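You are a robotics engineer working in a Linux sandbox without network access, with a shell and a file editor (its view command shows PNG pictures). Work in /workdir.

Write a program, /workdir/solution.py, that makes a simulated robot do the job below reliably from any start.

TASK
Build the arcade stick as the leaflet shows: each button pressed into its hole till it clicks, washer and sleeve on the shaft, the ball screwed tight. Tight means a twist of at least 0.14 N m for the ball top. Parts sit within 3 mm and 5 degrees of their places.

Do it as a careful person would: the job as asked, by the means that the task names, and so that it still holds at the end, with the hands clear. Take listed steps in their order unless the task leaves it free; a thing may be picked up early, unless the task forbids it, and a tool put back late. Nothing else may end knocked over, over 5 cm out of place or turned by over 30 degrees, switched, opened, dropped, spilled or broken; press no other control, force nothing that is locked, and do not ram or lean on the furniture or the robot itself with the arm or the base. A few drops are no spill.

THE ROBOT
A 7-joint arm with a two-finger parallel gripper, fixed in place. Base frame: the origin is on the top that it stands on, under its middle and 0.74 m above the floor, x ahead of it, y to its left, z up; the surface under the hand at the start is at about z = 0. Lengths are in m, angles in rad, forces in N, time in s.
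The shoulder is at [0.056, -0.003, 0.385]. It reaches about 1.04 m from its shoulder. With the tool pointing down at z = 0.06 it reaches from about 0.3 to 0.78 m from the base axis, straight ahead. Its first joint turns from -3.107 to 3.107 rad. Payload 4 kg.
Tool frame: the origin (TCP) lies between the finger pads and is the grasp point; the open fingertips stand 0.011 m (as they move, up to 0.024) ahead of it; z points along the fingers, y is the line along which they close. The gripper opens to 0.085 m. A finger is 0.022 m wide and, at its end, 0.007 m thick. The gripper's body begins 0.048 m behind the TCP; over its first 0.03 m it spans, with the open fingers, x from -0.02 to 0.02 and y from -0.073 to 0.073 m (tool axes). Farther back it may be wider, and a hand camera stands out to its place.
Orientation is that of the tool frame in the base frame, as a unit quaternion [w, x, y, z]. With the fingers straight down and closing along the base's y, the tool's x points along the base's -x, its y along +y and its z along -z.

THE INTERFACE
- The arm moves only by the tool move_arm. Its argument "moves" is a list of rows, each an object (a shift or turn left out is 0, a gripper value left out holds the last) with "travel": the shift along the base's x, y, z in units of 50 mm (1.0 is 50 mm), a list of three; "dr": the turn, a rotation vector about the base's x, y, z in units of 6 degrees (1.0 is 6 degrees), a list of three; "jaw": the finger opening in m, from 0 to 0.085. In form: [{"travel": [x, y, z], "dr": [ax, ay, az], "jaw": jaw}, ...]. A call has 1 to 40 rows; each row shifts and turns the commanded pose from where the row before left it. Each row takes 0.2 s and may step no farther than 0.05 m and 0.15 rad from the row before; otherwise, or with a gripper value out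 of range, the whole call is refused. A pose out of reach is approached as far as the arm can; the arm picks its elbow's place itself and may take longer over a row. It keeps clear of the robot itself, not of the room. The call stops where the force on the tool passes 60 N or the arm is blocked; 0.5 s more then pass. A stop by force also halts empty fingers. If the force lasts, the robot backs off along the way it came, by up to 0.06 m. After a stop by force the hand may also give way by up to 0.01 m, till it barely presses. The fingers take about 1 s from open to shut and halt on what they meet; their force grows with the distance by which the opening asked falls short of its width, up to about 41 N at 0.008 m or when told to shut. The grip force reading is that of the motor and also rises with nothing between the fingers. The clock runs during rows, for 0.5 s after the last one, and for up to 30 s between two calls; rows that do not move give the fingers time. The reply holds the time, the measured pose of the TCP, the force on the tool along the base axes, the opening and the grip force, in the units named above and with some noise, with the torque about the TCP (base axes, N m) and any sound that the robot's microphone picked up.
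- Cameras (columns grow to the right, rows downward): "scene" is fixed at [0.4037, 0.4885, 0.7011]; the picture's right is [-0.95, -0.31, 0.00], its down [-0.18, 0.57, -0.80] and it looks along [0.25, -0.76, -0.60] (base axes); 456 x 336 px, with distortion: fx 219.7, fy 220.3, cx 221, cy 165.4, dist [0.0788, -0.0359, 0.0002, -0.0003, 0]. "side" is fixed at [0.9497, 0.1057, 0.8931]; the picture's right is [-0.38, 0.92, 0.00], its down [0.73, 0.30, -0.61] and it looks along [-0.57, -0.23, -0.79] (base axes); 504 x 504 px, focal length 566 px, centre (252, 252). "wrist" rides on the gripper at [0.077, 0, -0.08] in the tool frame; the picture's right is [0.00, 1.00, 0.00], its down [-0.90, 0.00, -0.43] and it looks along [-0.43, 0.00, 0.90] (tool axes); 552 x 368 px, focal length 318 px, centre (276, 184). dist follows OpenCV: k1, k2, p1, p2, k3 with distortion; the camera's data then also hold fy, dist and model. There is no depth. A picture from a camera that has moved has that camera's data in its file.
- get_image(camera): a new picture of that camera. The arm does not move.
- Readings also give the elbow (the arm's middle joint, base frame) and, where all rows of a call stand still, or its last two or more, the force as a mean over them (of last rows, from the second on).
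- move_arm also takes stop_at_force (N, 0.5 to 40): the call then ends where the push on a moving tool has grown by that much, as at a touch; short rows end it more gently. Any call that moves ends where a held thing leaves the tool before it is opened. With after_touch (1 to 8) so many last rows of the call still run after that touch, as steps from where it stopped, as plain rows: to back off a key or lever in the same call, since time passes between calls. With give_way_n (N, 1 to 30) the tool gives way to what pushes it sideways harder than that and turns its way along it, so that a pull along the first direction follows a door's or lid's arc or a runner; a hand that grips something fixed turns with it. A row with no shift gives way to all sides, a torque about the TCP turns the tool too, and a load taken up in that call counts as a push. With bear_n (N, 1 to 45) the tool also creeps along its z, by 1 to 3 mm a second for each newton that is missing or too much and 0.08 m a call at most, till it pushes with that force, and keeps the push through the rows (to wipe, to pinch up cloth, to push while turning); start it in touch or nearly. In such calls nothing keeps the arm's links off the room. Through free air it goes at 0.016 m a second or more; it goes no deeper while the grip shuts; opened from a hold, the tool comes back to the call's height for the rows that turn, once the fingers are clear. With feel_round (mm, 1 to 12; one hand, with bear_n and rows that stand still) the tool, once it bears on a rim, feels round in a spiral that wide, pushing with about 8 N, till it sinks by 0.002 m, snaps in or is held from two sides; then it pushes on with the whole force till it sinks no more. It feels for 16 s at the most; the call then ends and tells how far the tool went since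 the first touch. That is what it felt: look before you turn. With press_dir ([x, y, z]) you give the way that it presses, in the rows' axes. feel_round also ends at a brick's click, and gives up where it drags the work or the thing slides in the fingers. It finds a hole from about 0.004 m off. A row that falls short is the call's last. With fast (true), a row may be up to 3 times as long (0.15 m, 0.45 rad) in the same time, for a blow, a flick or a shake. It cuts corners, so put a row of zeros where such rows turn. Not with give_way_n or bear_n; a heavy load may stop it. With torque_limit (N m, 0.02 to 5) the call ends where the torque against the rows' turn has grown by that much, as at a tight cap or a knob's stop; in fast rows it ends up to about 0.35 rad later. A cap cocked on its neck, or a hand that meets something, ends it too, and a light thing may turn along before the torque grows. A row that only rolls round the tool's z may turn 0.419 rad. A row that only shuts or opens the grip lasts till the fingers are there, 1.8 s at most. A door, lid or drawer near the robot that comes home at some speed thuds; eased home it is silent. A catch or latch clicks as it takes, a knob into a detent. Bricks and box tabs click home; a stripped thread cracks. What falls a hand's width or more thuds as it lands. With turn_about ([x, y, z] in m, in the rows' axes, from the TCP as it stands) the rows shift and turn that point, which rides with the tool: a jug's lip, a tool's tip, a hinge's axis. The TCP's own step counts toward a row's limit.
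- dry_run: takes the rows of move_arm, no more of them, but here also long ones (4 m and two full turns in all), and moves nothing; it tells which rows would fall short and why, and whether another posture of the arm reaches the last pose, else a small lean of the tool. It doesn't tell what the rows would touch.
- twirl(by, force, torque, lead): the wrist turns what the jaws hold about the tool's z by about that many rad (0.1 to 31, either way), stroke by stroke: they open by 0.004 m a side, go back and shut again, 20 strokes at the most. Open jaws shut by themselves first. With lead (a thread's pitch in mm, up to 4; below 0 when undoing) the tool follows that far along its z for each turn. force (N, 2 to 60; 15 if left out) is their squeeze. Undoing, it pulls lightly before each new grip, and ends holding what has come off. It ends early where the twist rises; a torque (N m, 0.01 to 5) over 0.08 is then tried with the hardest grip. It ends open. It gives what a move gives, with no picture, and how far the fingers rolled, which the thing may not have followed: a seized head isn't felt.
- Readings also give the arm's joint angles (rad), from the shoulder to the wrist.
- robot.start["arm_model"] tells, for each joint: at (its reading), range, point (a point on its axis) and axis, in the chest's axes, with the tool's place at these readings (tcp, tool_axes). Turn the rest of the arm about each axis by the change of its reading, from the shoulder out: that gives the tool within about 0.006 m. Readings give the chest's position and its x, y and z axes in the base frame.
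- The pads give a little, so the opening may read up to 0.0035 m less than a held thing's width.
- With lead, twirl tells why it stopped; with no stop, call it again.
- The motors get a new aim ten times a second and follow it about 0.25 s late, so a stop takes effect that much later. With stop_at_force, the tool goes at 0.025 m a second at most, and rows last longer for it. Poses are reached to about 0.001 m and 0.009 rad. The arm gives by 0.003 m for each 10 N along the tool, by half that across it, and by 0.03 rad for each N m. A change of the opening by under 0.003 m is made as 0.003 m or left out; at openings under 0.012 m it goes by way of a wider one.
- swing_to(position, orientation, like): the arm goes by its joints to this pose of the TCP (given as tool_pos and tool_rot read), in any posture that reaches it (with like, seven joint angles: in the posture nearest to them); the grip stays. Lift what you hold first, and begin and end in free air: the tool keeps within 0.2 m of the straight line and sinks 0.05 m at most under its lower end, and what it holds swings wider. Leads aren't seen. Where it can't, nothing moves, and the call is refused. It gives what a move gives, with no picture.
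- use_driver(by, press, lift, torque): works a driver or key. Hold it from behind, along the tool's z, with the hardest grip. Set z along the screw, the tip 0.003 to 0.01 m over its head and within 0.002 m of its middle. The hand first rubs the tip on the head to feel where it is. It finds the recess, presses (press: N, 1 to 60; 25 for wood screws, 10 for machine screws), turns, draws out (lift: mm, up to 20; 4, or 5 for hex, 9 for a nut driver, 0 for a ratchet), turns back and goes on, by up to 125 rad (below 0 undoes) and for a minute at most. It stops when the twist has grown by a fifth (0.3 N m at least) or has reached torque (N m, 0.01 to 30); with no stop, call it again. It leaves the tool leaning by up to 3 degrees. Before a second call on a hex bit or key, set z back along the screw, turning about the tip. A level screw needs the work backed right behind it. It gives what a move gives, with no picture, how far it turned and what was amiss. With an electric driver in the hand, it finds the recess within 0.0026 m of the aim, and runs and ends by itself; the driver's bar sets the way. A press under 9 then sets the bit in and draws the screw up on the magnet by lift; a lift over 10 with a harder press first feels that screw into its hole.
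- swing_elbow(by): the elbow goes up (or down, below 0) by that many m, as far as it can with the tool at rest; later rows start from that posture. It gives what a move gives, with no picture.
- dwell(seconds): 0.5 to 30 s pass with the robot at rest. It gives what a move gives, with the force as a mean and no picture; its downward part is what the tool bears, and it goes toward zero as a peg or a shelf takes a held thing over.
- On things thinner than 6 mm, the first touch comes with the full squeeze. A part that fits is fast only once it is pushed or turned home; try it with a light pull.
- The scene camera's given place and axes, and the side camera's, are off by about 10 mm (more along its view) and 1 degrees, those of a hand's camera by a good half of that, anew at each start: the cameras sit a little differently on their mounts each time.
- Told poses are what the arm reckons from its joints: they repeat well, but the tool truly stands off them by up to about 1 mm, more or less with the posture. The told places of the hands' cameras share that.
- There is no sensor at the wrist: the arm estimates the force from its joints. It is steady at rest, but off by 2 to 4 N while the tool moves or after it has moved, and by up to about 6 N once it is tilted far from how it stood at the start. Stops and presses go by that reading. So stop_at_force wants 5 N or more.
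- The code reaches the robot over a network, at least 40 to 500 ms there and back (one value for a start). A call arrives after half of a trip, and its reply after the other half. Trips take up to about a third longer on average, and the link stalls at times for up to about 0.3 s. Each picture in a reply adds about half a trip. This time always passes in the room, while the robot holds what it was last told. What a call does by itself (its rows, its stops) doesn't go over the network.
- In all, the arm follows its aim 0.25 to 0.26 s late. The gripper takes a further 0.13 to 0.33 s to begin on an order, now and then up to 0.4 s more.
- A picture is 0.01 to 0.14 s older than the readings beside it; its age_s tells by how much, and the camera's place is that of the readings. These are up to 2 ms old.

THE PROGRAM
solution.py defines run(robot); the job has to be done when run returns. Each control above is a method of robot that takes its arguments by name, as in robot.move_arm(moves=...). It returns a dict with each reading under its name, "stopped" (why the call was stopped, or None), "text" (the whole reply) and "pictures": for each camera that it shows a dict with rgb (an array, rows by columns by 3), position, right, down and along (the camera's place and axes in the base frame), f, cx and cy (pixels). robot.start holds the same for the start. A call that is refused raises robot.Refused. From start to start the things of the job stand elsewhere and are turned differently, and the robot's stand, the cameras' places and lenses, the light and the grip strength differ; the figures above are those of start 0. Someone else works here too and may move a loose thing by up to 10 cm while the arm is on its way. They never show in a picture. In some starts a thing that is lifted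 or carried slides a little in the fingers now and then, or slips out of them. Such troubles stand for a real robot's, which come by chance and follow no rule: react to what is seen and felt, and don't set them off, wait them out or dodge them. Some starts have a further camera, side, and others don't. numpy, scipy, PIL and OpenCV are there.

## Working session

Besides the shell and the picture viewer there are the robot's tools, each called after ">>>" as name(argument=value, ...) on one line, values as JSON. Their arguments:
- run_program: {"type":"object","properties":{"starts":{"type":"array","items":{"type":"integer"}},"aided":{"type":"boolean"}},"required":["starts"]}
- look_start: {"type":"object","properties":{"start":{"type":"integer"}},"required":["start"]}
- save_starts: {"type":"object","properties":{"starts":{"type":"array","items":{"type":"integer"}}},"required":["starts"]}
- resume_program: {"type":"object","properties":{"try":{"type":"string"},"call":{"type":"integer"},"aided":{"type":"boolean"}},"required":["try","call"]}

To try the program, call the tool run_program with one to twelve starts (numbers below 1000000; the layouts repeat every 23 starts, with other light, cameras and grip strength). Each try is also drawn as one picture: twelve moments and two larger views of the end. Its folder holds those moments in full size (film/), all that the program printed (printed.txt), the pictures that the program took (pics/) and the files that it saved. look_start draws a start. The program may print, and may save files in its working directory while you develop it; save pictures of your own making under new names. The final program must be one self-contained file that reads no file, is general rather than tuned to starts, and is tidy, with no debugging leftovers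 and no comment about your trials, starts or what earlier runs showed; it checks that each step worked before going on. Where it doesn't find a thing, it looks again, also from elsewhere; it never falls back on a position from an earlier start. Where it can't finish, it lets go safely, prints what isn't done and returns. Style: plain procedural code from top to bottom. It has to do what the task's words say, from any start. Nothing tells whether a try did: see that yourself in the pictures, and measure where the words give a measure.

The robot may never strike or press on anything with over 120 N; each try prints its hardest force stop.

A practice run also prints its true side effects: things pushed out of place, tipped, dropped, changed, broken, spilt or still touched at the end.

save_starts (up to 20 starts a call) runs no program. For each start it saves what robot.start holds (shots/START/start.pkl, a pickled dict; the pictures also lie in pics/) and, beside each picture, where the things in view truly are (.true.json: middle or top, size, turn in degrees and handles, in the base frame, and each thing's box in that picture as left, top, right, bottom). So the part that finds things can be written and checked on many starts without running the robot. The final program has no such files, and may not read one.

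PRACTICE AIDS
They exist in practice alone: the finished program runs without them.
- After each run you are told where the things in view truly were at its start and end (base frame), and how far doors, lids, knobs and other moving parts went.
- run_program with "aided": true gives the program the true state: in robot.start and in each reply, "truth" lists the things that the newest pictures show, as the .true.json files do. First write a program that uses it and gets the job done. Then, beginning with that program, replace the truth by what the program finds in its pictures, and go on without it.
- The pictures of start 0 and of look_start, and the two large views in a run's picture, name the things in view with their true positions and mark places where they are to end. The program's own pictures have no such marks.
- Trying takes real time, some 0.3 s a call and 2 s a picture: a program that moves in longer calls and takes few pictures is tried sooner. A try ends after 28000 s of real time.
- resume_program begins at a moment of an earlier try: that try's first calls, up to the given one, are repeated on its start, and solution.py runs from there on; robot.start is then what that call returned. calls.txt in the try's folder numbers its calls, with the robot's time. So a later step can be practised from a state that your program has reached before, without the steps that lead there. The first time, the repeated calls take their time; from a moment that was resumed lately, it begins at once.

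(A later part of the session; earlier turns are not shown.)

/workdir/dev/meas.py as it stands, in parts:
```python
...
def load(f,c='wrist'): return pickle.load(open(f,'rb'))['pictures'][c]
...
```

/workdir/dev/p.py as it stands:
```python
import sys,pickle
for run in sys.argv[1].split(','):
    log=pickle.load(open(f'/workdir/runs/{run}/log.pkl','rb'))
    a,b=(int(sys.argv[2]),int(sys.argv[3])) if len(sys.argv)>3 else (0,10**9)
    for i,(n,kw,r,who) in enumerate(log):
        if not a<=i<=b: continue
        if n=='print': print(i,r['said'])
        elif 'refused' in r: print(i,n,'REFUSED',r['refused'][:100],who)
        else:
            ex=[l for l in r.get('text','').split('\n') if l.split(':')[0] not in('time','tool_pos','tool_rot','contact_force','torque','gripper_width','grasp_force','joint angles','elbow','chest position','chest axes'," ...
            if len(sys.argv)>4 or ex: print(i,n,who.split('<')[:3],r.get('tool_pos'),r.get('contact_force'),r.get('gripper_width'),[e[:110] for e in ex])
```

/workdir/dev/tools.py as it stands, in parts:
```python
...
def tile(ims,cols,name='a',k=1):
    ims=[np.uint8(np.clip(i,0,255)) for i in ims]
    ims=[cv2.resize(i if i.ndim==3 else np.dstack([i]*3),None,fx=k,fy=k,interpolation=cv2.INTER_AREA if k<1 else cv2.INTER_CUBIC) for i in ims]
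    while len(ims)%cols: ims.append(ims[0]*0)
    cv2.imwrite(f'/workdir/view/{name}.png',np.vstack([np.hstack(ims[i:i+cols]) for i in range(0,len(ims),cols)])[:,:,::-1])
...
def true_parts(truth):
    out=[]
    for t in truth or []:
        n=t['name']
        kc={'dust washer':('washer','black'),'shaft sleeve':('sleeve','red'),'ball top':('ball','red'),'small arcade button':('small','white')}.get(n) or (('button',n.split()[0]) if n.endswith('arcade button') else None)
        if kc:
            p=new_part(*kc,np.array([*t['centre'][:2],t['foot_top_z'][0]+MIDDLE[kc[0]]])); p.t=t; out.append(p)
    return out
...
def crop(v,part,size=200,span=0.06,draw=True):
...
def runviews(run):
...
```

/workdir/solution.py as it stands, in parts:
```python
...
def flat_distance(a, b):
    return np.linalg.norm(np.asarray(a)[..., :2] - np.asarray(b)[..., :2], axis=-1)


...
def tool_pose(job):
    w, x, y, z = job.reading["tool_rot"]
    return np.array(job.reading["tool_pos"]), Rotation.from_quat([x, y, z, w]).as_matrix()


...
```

```bash
cd /workdir && python dev/off.py 024 | cut -c1-260; python dev/p.py 024_start39 270 310 | cut -c1-170; python dev/p.py 024_start35 | grep -B6 -A1 "park" | cut -c1-150 | head -40
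```

```text
024_start27
   64 white small 0 lean -0.4 off [ 0.3 -0.2] case err [-0.1 -0.1] rest [ 0.4 -0.1] tilt 1.0 
   100 red button 1 lean -0.3 off [0.1 1. ] case err [-0.8 -0.4] rest [0.9 1.5] tilt 0.0 
   135 yellow button 2 lean 0.0 off [-0. -0.] case err [-0.3 -0.3] rest [0.2 0.3] tilt 0.0 
   214 green button 3 lean 0.0 off [-0.4  0.6] case err [-0.3 -0.3] rest [-0.1  0.9] tilt 0.0 
   258 blue button 4 lean -0.3 off [ 1.8 -0.4] case err [-0.  -0.2] rest [ 1.8 -0.2] tilt 0.0 
   293 blue button 5 lean -0.2 off [ 0.4 -0.7] case err [ 0.6 -0.6] rest [-0.1 -0. ] tilt 0.0 
   339 green button 6 lean -0.1 off [-0.3 -1.1] case err [-0.5 -0.9] rest [ 0.2 -0.2] tilt 0.0 
   374 yellow button 7 lean 0.2 off [-1.8  0.2] case err [-0.5 -0.8] rest [-1.3  1. ] tilt 0.0 
   417 red button 8 lean -0.0 off [-1.1  0.2] case err [-0.7 -0.5] rest [-0.4  0.7] tilt 0.0 
   459 black washer 9 lean 0.5 off [-0.4  0.1] case err [-0.7 -0.7] rest [0.3 0.8] tilt 0.0 
   492 red sleeve 9 lean -0.0 off [0.1 1. ] case err [-1.  -0.8] rest [1.1 1.9] tilt 0.0 
   527 red ball 9 lean -0.0 off [-1.3  0.6] case err [-1. -1.] rest [-0.2  1.6] tilt 0.0 
024_start33
   64 white small 0 lean -0.4 off [0.8 0.6] case err [-0.3  0. ] rest [1.1 0.5] tilt 0.0 
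   122 red button 1 lean -0.0 off [0.8 0.6] case err [ 0.2 -0.1] rest [0.6 0.7] tilt 0.0 
   161 yellow button 2 lean 0.0 off [ 1.  -0.1] case err [-0.4 -0. ] rest [ 1.4 -0.1] tilt 0.0 
   234 green button 3 lean 0.0 off [0.9 1.1] case err [0.1 0.1] rest [0.8 1. ] tilt 0.0 
   269 blue button 4 lean -0.2 off [1.  0.3] case err [-0.2  0. ] rest [1.2 0.3] tilt 0.0 
   304 blue button 5 lean 0.0 off [1.2 0.7] case err [ 0.4 -0.4] rest [0.8 1.1] tilt 0.0 
   339 green button 6 lean -0.0 off [ 0.6 -0.8] case err [-0.4 -0.7] rest [ 1.  -0.1] tilt 0.0 
   376 yellow button 7 lean 0.3 off [0. 0.] case err [0.4 0.5] rest [-0.4 -0.5] tilt 0.0 
   425 red button 8 lean -0.0 off [-0. -0.] case err [ 0.  -0.2] rest [-0.   0.2] tilt 1.0 
   467 black washer 9 lean 0.1 off [-0.5 -1.3] case err [-1.1 -0.3] rest [ 0.6 -1. ] tilt 0.0 
   500 red sleeve 9 lean -0.0 off [-1.3  0.5] case err [-1.1 -0.6] rest [-0.3  1.1] tilt 0.0 
   535 red ball 9 lean -0.0 off [0. 0.] case err [-1.1 -0.6] rest [1.1 0.6] tilt 1.0 
024_start35
   58 white small 0 lean -0.2 off [ 2.  -0.6] case err [ 0.6 -1.5] rest [1.4 0.8] tilt 0.0 CAUGHT
   103 red button 1 lean -0.3 off [-0.   0.3] case err [-0.1 -1. ] rest [0.  1.3] tilt 0.0 
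   140 yellow button 2 lean -0.0 off [ 0.4 -0.4] case err [-1.1 -1.1] rest [1.5 0.6] tilt 0.0 
   175 green button 3 lean -0.3 off [ 0.8 -0.9] case err [-0.2 -1.2] rest [1.  0.3] tilt 0.0 
   210 blue button 4 lean -0.0 off [ 1.5 -0.5] case err [-0.6 -1.1] rest [2.  0.6] tilt 0.0 
   286 blue button 5 lean 0.0 off [0.8 0.2] case err [ 1.5 -0.9] rest [-0.7  1.1] tilt 0.0 
   353 green button 6 lean 0.0 off [ 1.9 -0.4] case err [2.  0.1] rest [-0.1 -0.5] tilt 0.0 
   413 yellow button 7 lean -0.0 off [ 0.7 -1. ] case err [-1.3 -1.8] rest [2.1 0.7] tilt 0.0 
   448 red button 8 lean 0.0 off [1.6 0.6] case err [ 0.2 -1.3] rest [1.4 2. ] tilt 0.0 
   485 black washer 9 lean 0.0 off [ 0.1 -0.5] case err [-1.6 -1.7] rest [1.7 1.2] tilt 1.0 
   518 red sleeve 9 lean 0.0 off [-0.3  0.4] case err [-0.8 -2.1] rest [0.5 2.5] tilt 0.0 
   553 red ball 9 lean -0.0 off [ 0.2 -0.4] case err [-1.1 -2. ] rest [1.3 1.5] tilt 0.0 
024_start36
   58 white small 0 lean -0.1 off [1.4 0.3] case err [ 0.9 -0.9] rest [0.5 1.2] tilt 1.0 
   110 red button 1 lean 0.0 off [0.2 0.6] case err [ 0.1 -0.8] rest [0.2 1.4] tilt 1.0 
   145 yellow button 2 lean 0.0 off [ 1.8 -0.1] case err [ 0.2 -0.4] rest [1.6 0.2] tilt 0.0 
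   180 green button 3 lean -0.0 off [0.8 0.8] case err [ 0.1 -0.1] rest [0.7 0.9] tilt 0.0 
   218 blue button 4 lean -0.3 off [1.3 1. ] case err [0.4 0.4] rest [0.9 0.6] tilt 0.0 
   253 blue button 5 lean -0.2 off [2.1 0.9] case err [2.  0.1] rest [0.1 0.8] tilt 0.0 
   288 green button 6 lean -0.0 off [ 0.1 -1.5] case err [-0.4 -1.2] rest [ 0.5 -0.3] tilt 0.0 
   325 yellow button 7 lean -0.2 off [ 1.  -0.9] case err [-0.3 -0.5] rest [ 1.3 -0.4] tilt 0.0 
   360 red button 8 lean -0.0 off [0.4 1. ] case err [ 0.3 -0. ] rest [0.  1.1] tilt 0.0 
   402 black washer 9 lean 0.4 off [0.8 0.4] case err [ 0.1 -2.1] rest [0.7 2.6] tilt 0.0 
   436 red sleeve 9 lean 0.0 off [0.4 1.4] case err [ 0.4 -1.6] rest [0. 3.] tilt 0.0 
   470 red ball 9 lean 0.0 off [ 0.3 -0.9] case err [ 0.6 -1.8] rest [-0.3  0.9] tilt 0.0 
024_start37
   63 white small 0 lean -0.4 off [ 0.7 -0.1] case err [0.5 0. ] rest [ 0.2 -0.1] tilt 0.0 CAUGHT
   122 red button 1 lean -0.2 off [ 0.8 -1.2] case err [-0.3 -0.8] rest [ 1.1 -0.4] tilt 0.0 
   157 yellow button 2 lean -0.0 off [0.2 0.1] case err [ 0.3 -0.1] rest [-0.1  0.2] tilt 1.0 
   192 green button 3 lean -0.4 off [-0.8  0.1] case err [-0.8 -0.4] rest [0.  0.4] tilt 0.0 
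   227 blue button 4 lean 0.0 off [-1.3  0. ] case err [-0.8 -0.1] rest [-0.4  0.1] tilt 0.0 
   262 blue button 5 lean -0.0 off [1.2 0.2] case err [-0.9 -0.7] rest [2.1 0.9] tilt 0.0 
   304 green button 6 lean -0.0 off [0.9 0.2] case err [-0.4 -0.6] rest [1.3 0.7] tilt 0.0 
   340 yellow button 7 lean -0.0 off [0.2 0.1] case err [-0.5 -0.3] rest [0.8 0.4] tilt 0.0 
   374 red button 8 lean 0.0 off [-1.4 -0. ] case err [-1.1  0.4] rest [-0.3 -0.5] tilt 0.0 
   449 black washer 9 lean -0.0 off [-1.8 -1.5] case err [-1.2 -1.3] rest [-0.5 -0.1] tilt 0.0 
   487 red sleeve 9 lean -0.2 off [-0.6 -0.7] case err [-1.1 -1.2] rest [0.5 0.5] tilt 0.0 
   521 red ball 9 lean 0.0 off [ 0.2 -1.9] case err [-1.1 -1.2] rest [ 1.3 -0.7] tilt 0.0 
024_start39
   67 white small 0 lean -0.1 off [-0.4  0.9] case err [0.3 1. ] rest [-0.8 -0.1] tilt 0.0 
   102 red button 1 lean 0.0 off [-2.2 -0.6] case err [0.  0.9] rest [-2.2 -1.4] tilt 0.0 
   139 yellow button 2 lean 0.2 off [-1.   0.1] case err [0.5 1.1] rest [-1.5 -1. ] tilt 0.0 
   175 green button 3 lean -0.4 off [-1.3  0.6] case err [0.2 1. ] rest [-1.5 -0.4] tilt 0.0 
   210 blue button 4 lean -0.2 off [0.9 0.4] case err [0.3 0.8] rest [ 0.6 -0.4] tilt 0.0 CAUGHT
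   249 blue button 5 lean -0.2 off [ 0.9 -0.4] case err [0.4 0.4] rest [ 0.5 -0.8] tilt 0.0 
   286 green button 6 lean 0.0 off [-0.3 -1.4] case err [ 0.1 -0.5] rest [-0.4 -0.8] tilt 0.0 CAUGHT
   337 yellow button 7 lean 0.0 off [0. 0.] case err [-0.1  0.6] rest [ 0.1 -0.6] tilt 0.0 
   394 red button 8 lean -0.0 off [ 0. -0.] case err [-0.2  0.7] rest [ 0.2 -0.7] tilt 0.0 
   431 black washer 9 lean -0.0 off [0. 0.] case err [-0.8  0.4] rest [ 0.8 -0.4] tilt 1.0 
   465 red sleeve 9 lean 0.1 off [-1.8  1.3] case err [-0.7  0.6] rest [-1.   0.7] tilt 0.0 
   500 red ball 9 lean -0.0 off [-0.9 -0.4] case err [-0.6  0.4] rest [-0.3 -0.8] tilt 0.0 
024_start41
   88 white small 0 lean -0.0 off [-0.6  0.2] case err [-1.8 -1.4] rest [1.2 1.6] tilt 0.0 
   148 red button 1 lean 0.0 off [-0.6 -0.1] case err [-0.3 -1.7] rest [-0.3  1.6] tilt 0.0 
   184 yellow button 2 lean -0.4 off [-1.3 -0.5] case err [-0.3 -1.4] rest [-1.1  0.9] tilt 1.0 
   221 green button 3 lean 0.2 off [-1.8 -0.8] case err [ 0.5 -1.1] rest [-2.3  0.3] tilt 0.0 
   257 blue button 4 lean 0.1 off [-1.6 -0.3] case err [-0.2 -0.7] rest [-1.4  0.4] tilt 0.0 
   292 blue button 5 lean 0.0 off [ 0.4 -0.3] case err [-0.9 -1.1] rest [1.3 0.9] tilt 0.0 
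   327 green button 6 lean -0.0 off [ 1.1 -0. ] case err [ 0.3 -1.4] rest [0.8 1.4] tilt 0.0 
   362 yellow button 7 lean -0.1 off [0.7 1.3] case err [-0.  -0.6] rest [0.7 1.9] tilt 0.0 
   397 red button 8 lean -0.1 off [-0.9 -0.5] case err [-1.8 -0.4] rest [ 0.8 -0.1] tilt 1.0 
   438 black washer 9 lean 0.0 off [-0.1 -0.1] case err [-1.8 -1.6] rest [1.7 1.5] tilt 0.0 
   476 red sleeve 9 lean -0.3 off [-1.1 -0.1] case err [-2.1 -1.7] rest [1.1 1.6] tilt 0.0 
   511 red ball 9 lean 0.0 off [-1.1 -0.2] case err [-1.7 -1.5] rest [0.6 1.4] tilt 0.0 
024_start43
   54 white small 0 lean -0.3 off [-0.9 -1. ] case err [-0.8 -0.1] rest [-0.1 -0.9] tilt 0.0 
   96 red button 1 lean -0.1 off [ 0.9 -0. ] case err [-0.1 -0.4] rest [1.  0.4] tilt 1.0 
   133 yellow button 2 lean -0.4 off [ 0.2 -0.4] case err [-0.5 -0.2] rest [ 0.7 -0.2] tilt 0.0 
   169 green button 3 lean -0.1 off [-0.6  0.7] case err [-0.7  0.1] rest [0.2 0.5] tilt 0.0 
   205 blue button 4 lean -0.2 off [-0.2  0.4] case err [-0.6  0.1] rest [0.5 0.4] tilt 0.0 
   253 blue button 5 lean -0.0 off [ 0.2 -0.7] case err [ 0.1 -0.3] rest [ 0.1 -0.4] tilt 1.0 
   288 green button 6 lean 0.0 off [ 0.9 -0.4] case err [ 0.2 -0. ] rest [ 0.7 -0.4] tilt 0.0 
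   323 yellow button 7 lean -0.1 off [-0.3  1.3] case err [-0.8  0.6] rest [0.6 0.8] tilt 0.0 
   369 red button 8 lean -0.0 off [-0.2 -0.5] case err [-0.6 -0.4] rest [ 0.4 -0.1] tilt 0.0 
   407 black washer 9 lean -0.0 off [-1.2 -0.1] case err [-0.6 -0.5] rest [-0.6  0.3] tilt 0.0 
   441 red sleeve 9 lean -0.0 off [-0.4 -0.6] case err [-0.8 -0.5] rest [ 0.3 -0. ] tilt 0.0 
   504 red ball 9 lean -0.0 off [-0.4 -0.6] case err [-0.6 -0.4] rest [ 0.2 -0.1] tilt 0.0 
270 seen green button [ 0.6804 -0.3437  0.02  ] [0. 0. 1.] 0.9
279 hold [ 0.1 -0.  17.9] ([0.2, -0.3, 17.9], 0.0, 0.65) ([-1.1, -0.4, 19.2], 0.04, 0.68)
280 case [ 0.4756 -0.2541 -3.1445  0.0567] shift [  0.2   0.9 -56.7]
283 hold [ 0.2 -0.3 17.9] ([-0.1, -0.1, 17.9], 0.0, 0.72) ([-0.3, -0.2, 18.1], 0.01, 0.73)
284 case [ 0.4755 -0.2552 -3.1416  0.0561] shift [ 0.9 -1.4 -6.9]
286 move_arm ['slide', 'lower', 'push_in'] [0.4516, -0.2354, 0.0901] [0.7, -1.2, -2.7] 0.0328 ['stopped in row 11: the force on the tool changed by as much as was asked; 
287 pushed to 0.0522 of 0.047 [0.7, -1.2, -2.7]
288 NOTE caught button 0.0522
290 move_arm ['slide', 'lower', 'push_in'] [0.4524, -0.2362, 0.0914] [1.1, -2.0, 0.6] 0.0328 ['stopped in row 9: the force on the tool changed by as much as was asked; th
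291 pushed to 0.0535 of 0.047 [1.1, -2.0, 0.6]
292 NOTE caught button 0.0535
294 move_arm ['slide', 'lower', 'push_in'] [0.4518, -0.2354, 0.0905] [-1.3, -2.6, 2.3] 0.0328 ['stopped in row 10: the force on the tool changed by as much as was asked; 
295 pushed to 0.0526 of 0.047 [-1.3, -2.6, 2.3]
296 NOTE caught button 0.0526
298 move_arm ['slide', 'lower', 'push_in'] [0.455, -0.2371, 0.0942] [0.8, -1.9, 0.9] 0.0328 ['stopped in row 7: the force on the tool changed by as much as was asked; the
299 pushed to 0.0563 of 0.047 [0.8, -1.9, 0.9]
300 NOTE caught button 0.0563
303 pushed to 0.0468 of 0.047 [-0.8, 1.2, 1.3]
309 move_arm ['slide', 'lower', 'press_on'] [0.4519, -0.2351, 0.0887] [0.0, -2.6, 1.4] 0.0 ['heard: snap', 'stopped in row 24: the force on the tool changed by as much as
310 pressed 6 -0.0001 True
218 pressed 4 -0.0001 True
220 STEP 5 button blue 313.1
228 move_arm ['slide', 'overlook', 'safe_grasps'] [0.1334, 0.0455, 0.39] [4.3, -0.4, -0.2] 0.0456 ["out of reach, approached as far as the arm can: ro
241 grasp [-0.76  0.82  0.04  2.22 -0.03  0.8   0.04] lean -0.7 doubt 0.004 0.033
243 seen blue button [ 0.1529 -0.094   0.02  ] [0. 0. 1.] 0.92
246 seen blue button [ 0.1522 -0.0934  0.02  ] [0. 0. 1.] 0.76
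256 park button lean -0.66 [-0.04  0.    1.  ] [ 0.513 -0.048  0.08 ]
258 hold [ 3.3 -0.  17.8] ([2.9, -1.2, 17.8], -0.7, 0.75) ([1.3, -1.3, 17.2], -0.86, 0.8)
--
293 move_arm ['slide', 'lower', 'press_on'] [0.4624, -0.2148, 0.0888] [-0.2, 0.0, 2.6] 0.0 ['heard: snap', 'stopped in row 24: the force on the tool c
294 pressed 5 -0.0 True
296 STEP 6 button green 441.4
310 grasp [-0.5   0.71 -0.17  2.47  0.07  0.47 -0.24] lean -0.5 doubt 0.034 0.033
312 seen green button [ 0.1641 -0.0176  0.02  ] [0. 0. 1.] 0.93
315 seen green button [ 0.1636 -0.0174  0.02  ] [0. 0. 1.] 0.89
324 park button lean -0.5 [-0.  0.  1.] [ 0.511 -0.047  0.08 ]
326 hold [ 2.8 -0.  17.7] ([2.1, -0.6, 17.7], -0.5, 0.75) ([-3.4, -0.4, 23.2], -0.55, 0.88)
--
360 move_arm ['slide', 'lower', 'press_on'] [0.4227, -0.2302, 0.089] [-0.1, 0.9, 2.4] 0.0 ['heard: snap', 'stopped in row 24: the force on the tool ch
361 pressed 6 0.0002 True
363 STEP 7 button yellow 552.0
368 grasp [-0.61  0.83  0.18  2.2   1.35  0.58  0.22] lean -0.7 doubt 0.011 0.033
370 seen yellow button [ 0.1696 -0.3836  0.02  ] [0. 0. 1.] 0.85
373 seen yellow button [ 0.1695 -0.384   0.02  ] [0. 0. 1.] 0.81
383 park button lean -0.66 [-0.04  0.    1.  ] [ 0.514 -0.047  0.079]
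385 hold [ 2.6  0.  18.3] ([1.1, -0.8, 18.3], -0.7, 0.77) ([-2.5, -0.5, 19.7], -0.86, 0.78)
```

```bash
cd /workdir && awk 'length>110{c++} length>120{d++} END{print c,d}' solution.py; python -m pyflakes solution.py 2>&1 | head; python - <<'E'
import re,ast
s=open('solution.py').read(); t=ast.parse(s)
names=[n.name for n in t.body if isinstance(n,ast.FunctionDef)]+[x.id for n in t.body if isinstance(n,ast.Assign) for tt in n.targets for x in ast.walk(tt) if isinstance(x,ast.Name)]
print([n for n in names if len(re.findall(r'\b'+n+r'\b',s))<2])
for f in t.body:
    if isinstance(f,ast.FunctionDef):
        st={x.id for x in ast.walk(f) if isinstance(x,ast.Name) and isinstance(x.ctx,ast.Store)}|{a.arg for a in f.args.args}; ld={x.id for x in ast.walk(f) if isinstance(x,ast.Name) and isinstance(x.ctx,ast.Load)}
        if st-ld-{'_'} or st&set(names): print(f.name,st-ld-{'_'},'shadows',st&set(names))
E
cd dev; cat > t12.py <<'E'
from tools import *
ims=[]
for d in sorted(glob.glob('/workdir/runs/'+sys.argv[1]+'*')):
    run=d.split('/')[-1]; raw=pickle.load(open(d+'/log.pkl','rb'))
    I=[(i,l[2]['said']) for i,l in enumerate(raw) if l[0]=='print' and l[2]['said'].startswith('seen') and float(l[2]['said'].split()[-1])<0.7]
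    if not I: continue
    log,get=runviews(run)
    for i,s in I:
        v=get(i-1); p=min(true_parts(v.truth),key=lambda p:flat_distance(p.centre,tool_pose(v.job)[0])); print(run,i,s)
        ims.append(crop(v,p,200,draw=False)); v.raw=np.uint8(np.dstack([v.tint[p.colour]*255]*3)); ims.append(crop(v,p,200,draw=False))
tile(ims[:16],8 if len(ims)>10 else len(ims)//2)
E
python t12.py 024
```

```text
19 
python3.13: No module named pyflakes
[]
024_start36 309 seen yellow button [ 0.6822 -0.3994  0.02  ] [0. 0. 1.] 0.69
024_start37 400 seen black washer [0.1778 0.1183 0.0155] [0. 0. 1.] 0.69
024_start41 347 seen yellow button [ 0.539 -0.31   0.02 ] [0. 0. 1.] 0.63
024_start43 117 seen yellow button [0.7904 0.2116 0.02  ] [0. 0. 1.] 0.66
024_start43 308 seen yellow button [0.6618 0.1467 0.02  ] [0. 0. 1.] 0.65
```

View /workdir/view/a.png

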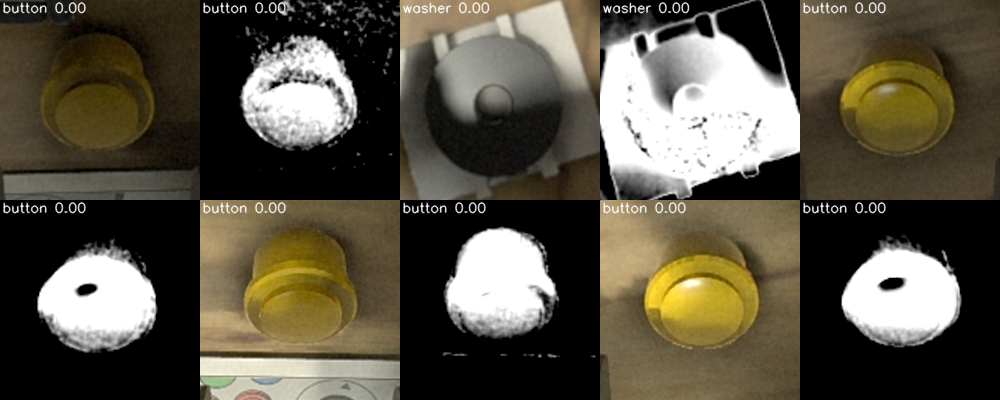

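```bash
cd /workdir && wc -l src/*.py solution.py && cat dev/mk.sh
```

```text
    67 src/00_head.py
    89 src/10_geom.py
    86 src/20_motion.py
   111 src/30_view.py
   119 src/40_case.py
   347 src/50_parts.py
   174 src/60_space.py
   115 src/70_search.py
   319 src/80_handle.py
   222 src/90_build.py
  1630 solution.py
  3279 total
#!/bin/sh
# mk.sh dev : with the recorder and the #D lines ; mk.sh : the clean program
cd /workdir
if [ "$1" = dev ]; then cat src/*.py dev/wrap.py > solution.py; else cat src/*.py | grep -v '#D$' > solution.py; fi
python -m py_compile solution.py && wc -l solution.py
```

```bash
cd /workdir && cat src/80_handle.py
```

```text
# ---------------------------------------------------------------- the part in the hand

def skew(axis):
    """How far the hand must lean to set upright a part that has this axis in the tool frame."""
    return np.arctan2(axis[0], -axis[2])


def held_axis(part, axes):
    """A part's axis in the tool frame once the pads have squared it up.

    The washer and the sleeve are alike either way up.
    """
    axis = part.axis @ axes
    if part.kind != "ball":
        axis = unit(axis * ([1, 0, 1] if abs(axis[1]) < 0.7 else [0, 1, 0]))
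    return -axis if part.kind in BORE and axis[2] > 0 else axis


def is_handy(kind, axis):
    """Whether a part with this axis in the tool frame can be fitted without a new grip."""
    return abs(axis[1]) < 0.05 and abs(skew(axis)) <= EASY_SKEW[kind]


def parking_lean(kind, axis):
    """The hand's lean for putting a part down: upright if it can be, else on its side."""
    if abs(axis[1]) > 0.7:
        return 0.0
    lean = np.clip(skew(axis), *LOW_LEANS)
    if abs(skew(axis) - lean) <= RIGHTS_ITSELF[kind]:
        return lean
    return np.clip(skew(axis) - np.copysign(1.45, skew(axis)), *LOW_LEANS)


def still_held(job):
    """Whether the fingers still have the part between them."""
    if job.held and abs(job.reading["gripper_width"] - job.held.width) > 0.003:
        print("LOST", job.held.kind, job.reading["gripper_width"])  #D
        if job.held.kind == "ball":
            job.ball_axis, job.ball_sure = UP, False
        job.held, job.stale, job.fallen = None, True, job.held.colour
    return job.held is not None


def held_part(job):
    """The part in the hand, in the base frame."""
    position, axes = tool_pose(job)
    return new_part(job.held.kind, job.held.colour, position + axes @ job.held.centre, axes @ job.held.axis)


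def check_hold(job, view):
    """Measures how the part sits in the fingers and hides it from the rest of the view.

    False if it has slid since it was last measured.
    """
    position, axes = tool_pose(job)
    expected = held_part(job)
    steady = fit_part([view], expected, axes.T[:2] * [[0.0015], [0.001]])
    free = fit_part([view], steady, axes.T * [[0.004], [0.0005], [0.004]],
                    [0.15 * np.cross(axes[:, 1], expected.axis)])
    print("hold", (job.held.centre * 1000).round(1), *[(((p.centre - position) @ axes * 1000).round(1).tolist(), round(float(skew(p.axis @ axes)), 2), round(float(p.score), 2)) for p in (steady, free)])  #D
    shifted = steady.score > 0.6 and abs((steady.centre - expected.centre) @ axes[:, 0]) > 0.003
    apart = np.linalg.norm(free.centre - expected.centre) > 0.006 or free.axis @ expected.axis < np.cos(0.14)
    slid = shifted or (apart and steady.score < 0.6 and free.score > 0.75)
    part = free if slid else steady if steady.score > 0.6 else expected
    job.held.centre = (part.centre - position) @ axes
    if part.kind != "ball":
        job.held.axis = part.axis @ axes
    cover(view.clear, view, part, 1.1)
    return not slid


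# ---------------------------------------------------------------- picking up and putting down

def first_reachable(job, poses, height):
    """Travels to height over the first of these poses that the arm can get down to."""
    for pose in poses[:36]:
        holding = job.held is not None
        hover = raised(pose.position, pose.axes, pose.position[2] + height)
        if travel(job, hover, pose.axes, **(GUARDED if pose.doubt < 0.008 else {})):
            return pose
        if job.reading["stopped"] or (holding and not still_held(job)):
            break
    return None


def grasps(job, part, crosswise=False):
    """The tool poses from which a part can be gripped, the best first.

    One that lies where its sides can't be reached is taken crosswise, to be moved into the open.
    """
    kind, upright = part.kind, abs(part.axis[2]) > 0.98
    width, middle = 2 * RADIUS[kind], part.centre
    if kind == "button" and part.axis[2] < -0.4 and middle[2] < floor_under(job, middle) + 0.006:
        width, middle = 2 * BUTTON[1, 0], middle - 0.013 * part.axis  # by its body, as its rim is in a hole
    yaws = np.arctan2(part.axis[1], part.axis[0]) + np.array([0, np.pi])
    if upright or (crosswise and kind == "ball"):
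        yaws = bearing(middle) + np.arange(36) * np.pi / 18
    elif crosswise:
        width, yaws = HEIGHT[kind], yaws + np.pi / 2
        middle = part.centre + (width / 2 - MIDDLE[kind]) * part.axis
    headroom = max(middle[2] - floor_under(job, middle) - 0.001, 0)
    options = []
    for lean in np.arange(-8, 12) / 10:
        slope = abs(np.sin(lean))
        from_corner = min(0.011 - 0.005 * slope, (headroom + 0.0005) / max(slope, 1e-3))
        dip = GRIP_DEPTH[kind] * np.cos(lean) + from_corner * slope
        grip = np.array([np.sign(lean) * (from_corner - 0.011), 0, fingertip(width) - GRIP_DEPTH[kind]])
        grip[2] += max(dip - headroom, 0) / np.cos(lean)
        for yaw in yaws:
            axes = tool_axes(yaw, lean)
            axis = held_axis(part, axes)
            parked = tool_axes(0.0, parking_lean(kind, axis)) @ axis
            options.append((middle - axes @ grip, axes, 0.6 * lean ** 2 + 1.5 * np.arccos(-axis[2].clip(-1, 1))
                            + (not is_handy(kind, axis)) + 2 * (parked[2] < 0.9)))
    poses = rank_poses(job, options, [width, width + 0.012], part)
    return poses if poses or upright or crosswise else grasps(job, part, True)


def safe_grasps(job, part):
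    """Grasps that keep to space seen to be free, with looks from over what is in the way if need be."""
    near = cells_near(job, part.centre, 0.08)
    toward = unit(job.heights[near] @ (job.cells[near] - part.centre) * [1, 1, 0])
    for angle, offset in ((0, 0.0), (0, 0.11), (1.7, 0.11), (-1.7, 0.11)):
        poses = grasps(job, part)
        if poses and poses[0].doubt > 0.008:
            return poses
        view = overlook(job, part.centre, part.centre + offset * turn(UP * angle) @ toward)
        if view is not None:
            carve(job, view)
            shown = [other for other in spot_parts(job, [view]) if other.colour == part.colour]
            if (offset == 0 and in_view(view, project(view, part.centre + 0.02 * circle(6))).all()
                    and not any(flat_distance(other.centre, part.centre) < 0.02 for other in shown)):
                return []
    return grasps(job, part)


def replace_part(job, old, new):
    job.parts = [part for part in job.parts if part is not old] + ([new] if new else [])
    job.room = None


def look_closely(job, part):
    """Looks at a part from where the hand is; gives it as it now lies, or None if it isn't there."""
    view = look(job)
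    take_note(job, view)
    near = [other for other in job.parts
            if other.colour == part.colour and flat_distance(other.centre, part.centre) < 0.025]
    if not near:
        return None
    listed = min(near, key=lambda other: flat_distance(other.centre, part.centre))
    seen = examine(job, view, listed)
    seen.examined = True
    print("seen", seen.colour, seen.kind, seen.centre.round(4), seen.axis.round(2), round(seen.score, 2))  #D
    if seen.score < (0.75 if seen.kind == "sleeve" else 0.6):
        replace_part(job, listed, None)
        return None
    replace_part(job, listed, seen)
    if seen.kind == "washer" and 0.01 < seen.centre[2] < 0.02:
        rest = find_rest([view], seen)
        job.rest = job.rest if rest is None else rest
    if seen.kind == "ball" and not is_at_its_place(job, seen):
        on_flat = seen.centre
        seen.centre = at_height(view, project(view, on_flat), on_flat[2] + RADIUS["ball"] - MIDDLE["ball"])
        bore = find_bore(view, seen)
        if bore is not None:
            job.ball_axis, job.ball_sure = -bore, True
        seen.axis = job.ball_axis
        if seen.axis[2] > 0.92:
            seen.centre, seen.axis = on_flat, UP
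    return seen


def is_at_its_place(job, part):
    """Whether this is the part of the step at hand and sits in or on its place, if not yet home."""
    seat = seated(job, job.done)
    return ((part.kind, part.colour) == (seat.kind, seat.colour) and part.axis[2] > 0.98
            and flat_distance(part.centre, seat.centre) < 0.003 and abs(part.centre[2] - seat.centre[2]) < 0.008)


def look_round_ball(job, ball):
    """Looks at the ball from all sides until its hole shows; gives it as it was last seen."""
    for yaw in bearing(ball.centre) + np.array([-2.3, -0.8, 0.8, 2.3]):
        if ball is None or job.ball_sure:
            break
        frames = [(tool_axes(yaw + off, lean), lean + abs(off)) for off in (-0.3, 0, 0.3) for lean in (-0.6, -0.3, 0)]
        options = [(ball.centre - 0.07 * axes[:, 2], axes, cost) for axes, cost in frames]
        if first_reachable(job, rank_poses(job, options, [job.reading["gripper_width"]], ball), 0.01):
            ball = look_closely(job, ball)
    return ball


def approach(job, part, kind):
    """Brings the open hand to 4 cm over a grasp, looking twice on the way.

    Gives the part as last seen and the grasp, or None if the part has moved or isn't to be had.
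    """
    set_jaw(job, 2 * RADIUS[kind] + 0.012)
    poses, circled = safe_grasps(job, part), False
    for _ in range(4):
        pose = first_reachable(job, poses, 0.085)
        if pose is None:
            replace_part(job, part, None)
            return None
        print("grasp", np.round(job.reading["joint angles"], 2), "lean", round(skew(UP @ pose.axes), 2), "doubt", round(pose.doubt, 3), pose.width)  #D
        part = look_closely(job, part)
        if part and part.kind == kind == "ball" and not circled and not is_at_its_place(job, part):
            part, circled = look_round_ball(job, part), True
        if part is None or part.kind != kind or is_at_its_place(job, part):
            return None
        poses = grasps(job, part) or safe_grasps(job, part)
        same = [pose for pose in poses[:8] if np.abs(pose.axes - job.aim_axes).max() < 0.1
                and flat_distance(pose.position, job.aim) < 0.03]
        if same:
            if not slide(job, same[0].position + UP * 0.04, same[0].axes, jaw=same[0].width + 0.012, **GUARDED):
                return None
            seen = look_closely(job, part)
            if (seen is None or seen.kind != kind or seen.axis @ part.axis < (-1 if kind in BORE else 0.9)
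                    or np.linalg.norm(seen.centre - part.centre) > 0.006):
                return None
            same[0].position += seen.centre - part.centre
            return seen, same[0]
    return None


def pick_up(job, part, kind):
    """Grips and lifts a listed part if it proves to be of this kind."""
    plan = approach(job, part, kind)
    if plan is None:
        job.failed.append((job.aim, job.aim_axes))
        return
    part, grasp = plan
    goal = job.aim + grasp.position - tool_pose(job)[0]
    if kind == "washer" and part.centre[2] < floor_under(job, part.centre) + 0.003:
        goal -= 0.0033 * UP  # the fingertips have to scrape what it lies on
    slide(job, goal + UP * 0.035)
    lower(job, job.aim[2] - goal[2], 9)
    if job.aim[2] < goal[2] + 0.003:
        set_jaw(job, 0)
        position, axes = tool_pose(job)
        job.held = new_part(kind, part.colour, (part.centre - position) @ axes, held_axis(part, axes))
        job.held.centre[1], job.held.width = (part.centre - grasp.position) @ axes[:, 1], grasp.width
        if still_held(job):
            replace_part(job, part, None)
        else:
            set_jaw(job, grasp.width + 0.012)
    slide(job, goal + UP * 0.05, pace=0.015)
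    if not still_held(job):
        job.failed.append((goal, job.aim_axes))


def placings(job, spots, lean):
    """Tool poses at this lean that put the held part's centre on one of these (place, cost) spots."""
    options = []
    for yaw in bearing(spots[0][0]) + np.arange(36) * np.pi / 18:
        axes = tool_axes(yaw, lean)
        options += [(place - axes @ job.held.centre, axes, cost) for place, cost in spots]
    return rank_poses(job, options, [job.held.width, job.held.width + 0.006])


def let_go(job):
    if job.held:
        set_jaw(job, job.held.width + 0.006)
        job.held = None
        slide(job, job.aim + UP * 0.04, pace=0.015)


def free_spots(job):
    """Roomy places on the table beside the case, within easy reach."""
    points = job.cells[::6, ::6].reshape(-1, 1, 3)
    off_reach = np.abs(flat_distance(points[:, 0], SHOULDER) - 0.5)
    near = (flat_distance(points[:, 0], job.case) < 0.32) & (off_reach < 0.18)
    points, known = points[near], known_gaps(job, points[near], 0.0)
    gaps = np.minimum(known[:, 1:].min(1), unknown_gaps(job, points)[:, 0])
    costs = 30 * (0.08 - gaps).clip(0) + 5 * known[:, 1] + 5 * off_reach[near] + flat_distance(points[:, 0], job.aim)
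    spots = []
    for i in sorted(np.flatnonzero((gaps > 0.03) & (known[:, 1] < 0.14)), key=costs.item):
        if len(spots) < 8 and all(flat_distance(points[i, 0], spot) > 0.05 for spot, _ in spots):
            spots.append((points[i, 0], costs[i]))
    return spots


def set_down(job):
    """Puts the held part on the table, as upright as can be; False if it has to stay in the hand."""
    kind, lean = job.held.kind, parking_lean(job.held.kind, job.held.axis)
    axes = tool_axes(0.0, lean)
    tips = finger_points(-(axes @ job.held.centre)[None], axes[None], [job.held.width])
    height = max(underside(kind, axes @ job.held.axis), -tips[..., 2].min())
    spots = [(place + UP * (height + 0.003), cost) for place, cost in free_spots(job)]
    if not spots or first_reachable(job, placings(job, spots, lean), 0.04) is None or not still_held(job):
        return not still_held(job)
    print("park", kind, "lean", round(lean, 2), (axes @ job.held.axis).round(2), job.aim.round(3))  #D
    check_hold(job, look(job))
    if lower(job, held_part(job).centre[2] - height - 0.006, 9):
        lower(job, 0.011, 6, pace=0.001)
    if still_held(job):
        job.parts.append(held_part(job))
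        job.parts[-1].score, job.tried = 1.5, []
        if kind == "ball":
            job.ball_axis = job.parts[-1].axis
        let_go(job)
    return True


def likeliest(job, kind, colour):
    """The listed part most worth a try for one of this kind and colour, or None.

    From afar the ball looks like a button, and a fallen part may look like any other.
    One that has fallen on the panel comes first, since it is in the way.
    """
    def merit(part):
        tries = sum(flat_distance(part.centre, tried) < 0.02 for tried in job.tried)
        place = 0.3 * is_low(job, part) + (colour == job.fallen and floor_under(job, part.centre) > 0)
        if part.kind == kind or not (part.examined or "sleeve" in (kind, part.kind)):
            return part.score + 0.2 + place - 0.3 * tries
        return 0.9 - 0.6 * part.score + place - tries

    return max((part for part in job.parts if part.colour == colour and merit(part) > 0.4), key=merit, default=None)
```

```bash
cd /workdir && cat src/90_build.py
```

```text
# ---------------------------------------------------------------- building

def foot_of(part):
    return part.centre - MIDDLE[part.kind] * part.axis


def line_up(job, place, entry_z, depths):
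    """Brings the held part's foot just over a place on the case.

    Gives the height to which the foot can be taken from there, or None.
    """
    for attempt in range(4):
        if not still_held(job):
            return None
        middle = MIDDLE[job.held.kind]
        spots = [(on_case(job.case, place, entry_z - depth + middle), 200 * (depths[0] - depth)) for depth in depths]
        poses = placings(job, spots, skew(job.held.axis))
        pose = first_reachable(job, poses, 0.12 - entry_z + depths[0] + 0.06 * attempt)
        if pose is None or not still_held(job):
            print("NOTE no placing", len(poses))  #D
            return None
        end_z = (pose.position + pose.axes @ job.held.centre)[2] - middle
        for gap_left in (0.01, 0.003):
            view = look(job)
            if not check_hold(job, view):
                print("NOTE slid")  #D
                return None
            if not track_case(job, view) or flat_distance(on_case(job.case, place), spots[0][0]) > 0.01:
                print("case lost or moved", job.case.round(4))  #D
                break
            shift = on_case(job.case, place, entry_z + gap_left) - foot_of(held_part(job))
            print("case", job.case.round(4), "shift", (shift * 1000).round(1))  #D
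            if not slide(job, job.aim + shift, **GUARDED) or not still_held(job):
                print("NOTE blocked")  #D
                job.stale = True
                return None
        else:
            return end_z
    job.stale = True
    return None


def push_in(job, entry_z, end_z):
    """Takes the held part's foot down past entry_z to end_z; False if it won't go.

    Where it catches, a button is tried a little to each side; the other parts feel their way on.
    """
    over, sides = job.aim, unit(job.aim_axes.T[:2] * [1, 1, 0])
    on_shaft = entry_z > PANEL_Z
    for nudge in NUDGES[:3] if on_shaft else NUDGES:
        if nudge.any() and on_shaft:
            job.reading = job.robot.move_arm(moves=[{}] * 3, bear_n=8, feel_round=5, press_dir=[0, 0, -1])
            job.aim, job.aim_axes = tool_pose(job)
        elif nudge.any():
            slide(job, over + nudge @ sides, pace=0.003)
        lower(job, foot_of(held_part(job))[2] - end_z, 7, pace=0.0012)
        if not still_held(job):
            return False
        z = foot_of(held_part(job))[2]
        print("pushed to", round(z, 4), "of", round(end_z, 4), job.reading["contact_force"])  #D
        if z < end_z + min(0.5 * (entry_z - end_z), 0.006 if on_shaft else 0.002):
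            return True
        print("NOTE caught", job.held.kind, round(z, 4))  #D
    if job.held.kind == "ball":  # its hole may not be underneath: look for it, else turn it over
        job.held.axis, job.ball_sure = job.held.axis * (1 if job.ball_sure else -1), False
    return False


def bring_to_place(job, entry_z, depths):
    """Gets the step's part into its place on the case, where it may still be in the hand.

    A part that lies badly in the fingers or won't go in is put down and gripped afresh.
    """
    kind, colour, *place = STEPS[job.done]
    radii = [0.3, 0.35, 0.18, 0.5]
    job.tried = []
    for _ in range(50):
        if still_held(job):
            if is_handy(kind, job.held.axis):
                end_z = line_up(job, place, entry_z, depths)
                if end_z is not None and push_in(job, entry_z, end_z):
                    return True
                rise_to(job, 0.15)
            if still_held(job) and not set_down(job):
                return False
        elif job.stale:
            search(job, 0.3)
        elif any(is_at_its_place(job, part) for part in job.parts):
            job.parts = [part for part in job.parts if not is_at_its_place(job, part)]
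            return True
        elif likeliest(job, kind, colour):
            part = likeliest(job, kind, colour)
            job.tried.append(part.centre)
            pick_up(job, part, kind)
        elif radii:
            if len(radii) < 4:
                job.fallen, job.daring = colour, job.daring + 0.006
            search(job, radii.pop(0))
        else:
            break
    return False


def level_hand(job):
    """The tool's axes with the lean taken out."""
    return tool_axes(np.arctan2(job.aim_axes[1, 0], job.aim_axes[0, 0]))


def press_on(job, force):
    """Presses on the step's part with shut fingers; gives how far it stands above its seat."""
    kind, _, *place = STEPS[job.done]
    home = on_case(job.case, place, SEAT_Z[kind] + HEIGHT[kind] + fingertip(0))
    slide(job, np.append(home[:2], max(home[2] + 0.025, job.aim[2])), level_hand(job))
    set_jaw(job, 0)
    if lower(job, job.aim[2] - home[2] - 0.012, 8):
        lower(job, 0.014 + force / 2400, force, pace=0.001)
    return tool_pose(job)[0][2] - home[2]


def fit_button(job):
    """Sets a button into its hole and presses it till it clicks."""
    if not bring_to_place(job, PANEL_Z, (0.012, 0.009, 0.006)):
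        return None
    let_go(job)
    for force in (22, 36):
        proud = press_on(job, force)
        clicked = "snap" in job.reading["text"] or "click" in job.reading["text"]
        print("pressed", job.done, round(proud, 4), clicked)  #D
        slide(job, job.aim + UP * 0.03, pace=0.015)
        if abs(proud) < 0.0025 and (clicked or force > 30):
            return True
    return False


def slip_on_shaft(job):
    """Takes the washer or the sleeve down the shaft, lets it go and looks whether it is home."""
    kind = STEPS[job.done][0]
    drops = np.array([0, 0.004, 0.008, 0.012]) + 0.008 * (kind == "washer")
    if not bring_to_place(job, SHAFT_TOP_Z, SHAFT_TOP_Z - SEAT_Z[kind] - drops):
        return None
    let_go(job)
    rise_to(job, 0.135)
    set_jaw(job, 0.085)
    view = look(job)
    track_case(job, view)
    seen = fit_part([view], seated(job, job.done), 0.001 * LEVEL)
    print("on shaft", kind, round(seen.score, 2), ((seen.centre - seated(job, job.done).centre) * 1000).round(1))  #D
    return seen.score > 0.55 and is_at_its_place(job, seen)


def screw_on_ball(job):
    """Sets the ball on the stud and turns it until it is tight."""
    if not bring_to_place(job, SHAFT_TOP_Z, (0.005,)):
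        return None
    lowest = seated(job, job.done).centre + UP * (fingertip(2 * RADIUS["ball"]) - GRIP_DEPTH["ball"])
    if not job.held:
        slide(job, lowest + UP * 0.06, level_hand(job), jaw=0.05)
        lower(job, 0.056, 9)
    job.held, height = None, job.aim[2]
    for _ in range(10):
        job.reading = job.robot.twirl(by=2 * np.pi, force=20, torque=BALL_TORQUE, lead=1.0)
        stop = job.reading["stopped"]
        job.aim, job.aim_axes = tool_pose(job)
        print("twirl", stop, job.aim.round(4))  #D
        if stop:
            break
        height = max(height - 0.001, lowest[2])
        if abs(job.aim[2] - height) > 0.001:
            slide(job, np.append(job.aim[:2], height))
    set_jaw(job, 0.06)
    rise_to(job, 0.17)
    proud = press_on(job, 6)
    print("ball proud", round(proud, 4))  #D
    rise_to(job, 0.17)
    return "torque asked for" in (stop or "") and abs(proud) < 0.0025


def build(job):
    """Takes the leaflet's steps in their order, each up to four times, as far as they succeed."""
    failures = 0
    while job.done < len(STEPS) and failures < 4:
        kind, colour, _, _ = STEPS[job.done]
        print("STEP", job.done, kind, colour, job.reading["time"])  #D
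        if kind in BORE:
            outcome = slip_on_shaft(job)
        elif kind == "ball":
            outcome = screw_on_ball(job)
        else:
            outcome = fit_button(job)
        if outcome is None:
            break
        if outcome:
            job.done, job.fallen, job.daring, failures = job.done + 1, None, 0.0, 0
        else:
            print("NOTE step failed")  #D
            job.stale, job.fallen, failures = True, colour, failures + 1


def withdraw(job):
    """Puts down whatever is still in the hand and takes the hand clear."""
    if still_held(job) and not set_down(job):
        lower(job, job.aim[2], 6)
        let_go(job)
    rise_to(job, 0.25)


def run(robot):
    job = SimpleNamespace(
        robot=robot, reading=robot.start, done=0, case=None, parts=[], rest=None, held=None,
        mount=np.zeros(6), offsets=[], gain=np.ones(3), free=None, heights=None, room=None,
        stale=False, fallen=None, daring=0.0, tried=[], failed=[], ball_axis=UP, ball_sure=True)
    job.aim, job.aim_axes = tool_pose(job)
    try:
        if get_bearings(job):
            build(job)
    except robot.Refused as refusal:
        print(f"The robot refused a move: {refusal}")
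    withdraw(job)
    left = [f"{colour} {kind.replace('small', 'button')}" for kind, colour, _, _ in STEPS[job.done:]]
    print("Not done: " + ", ".join(left) if left else "The arcade stick is built.")
```

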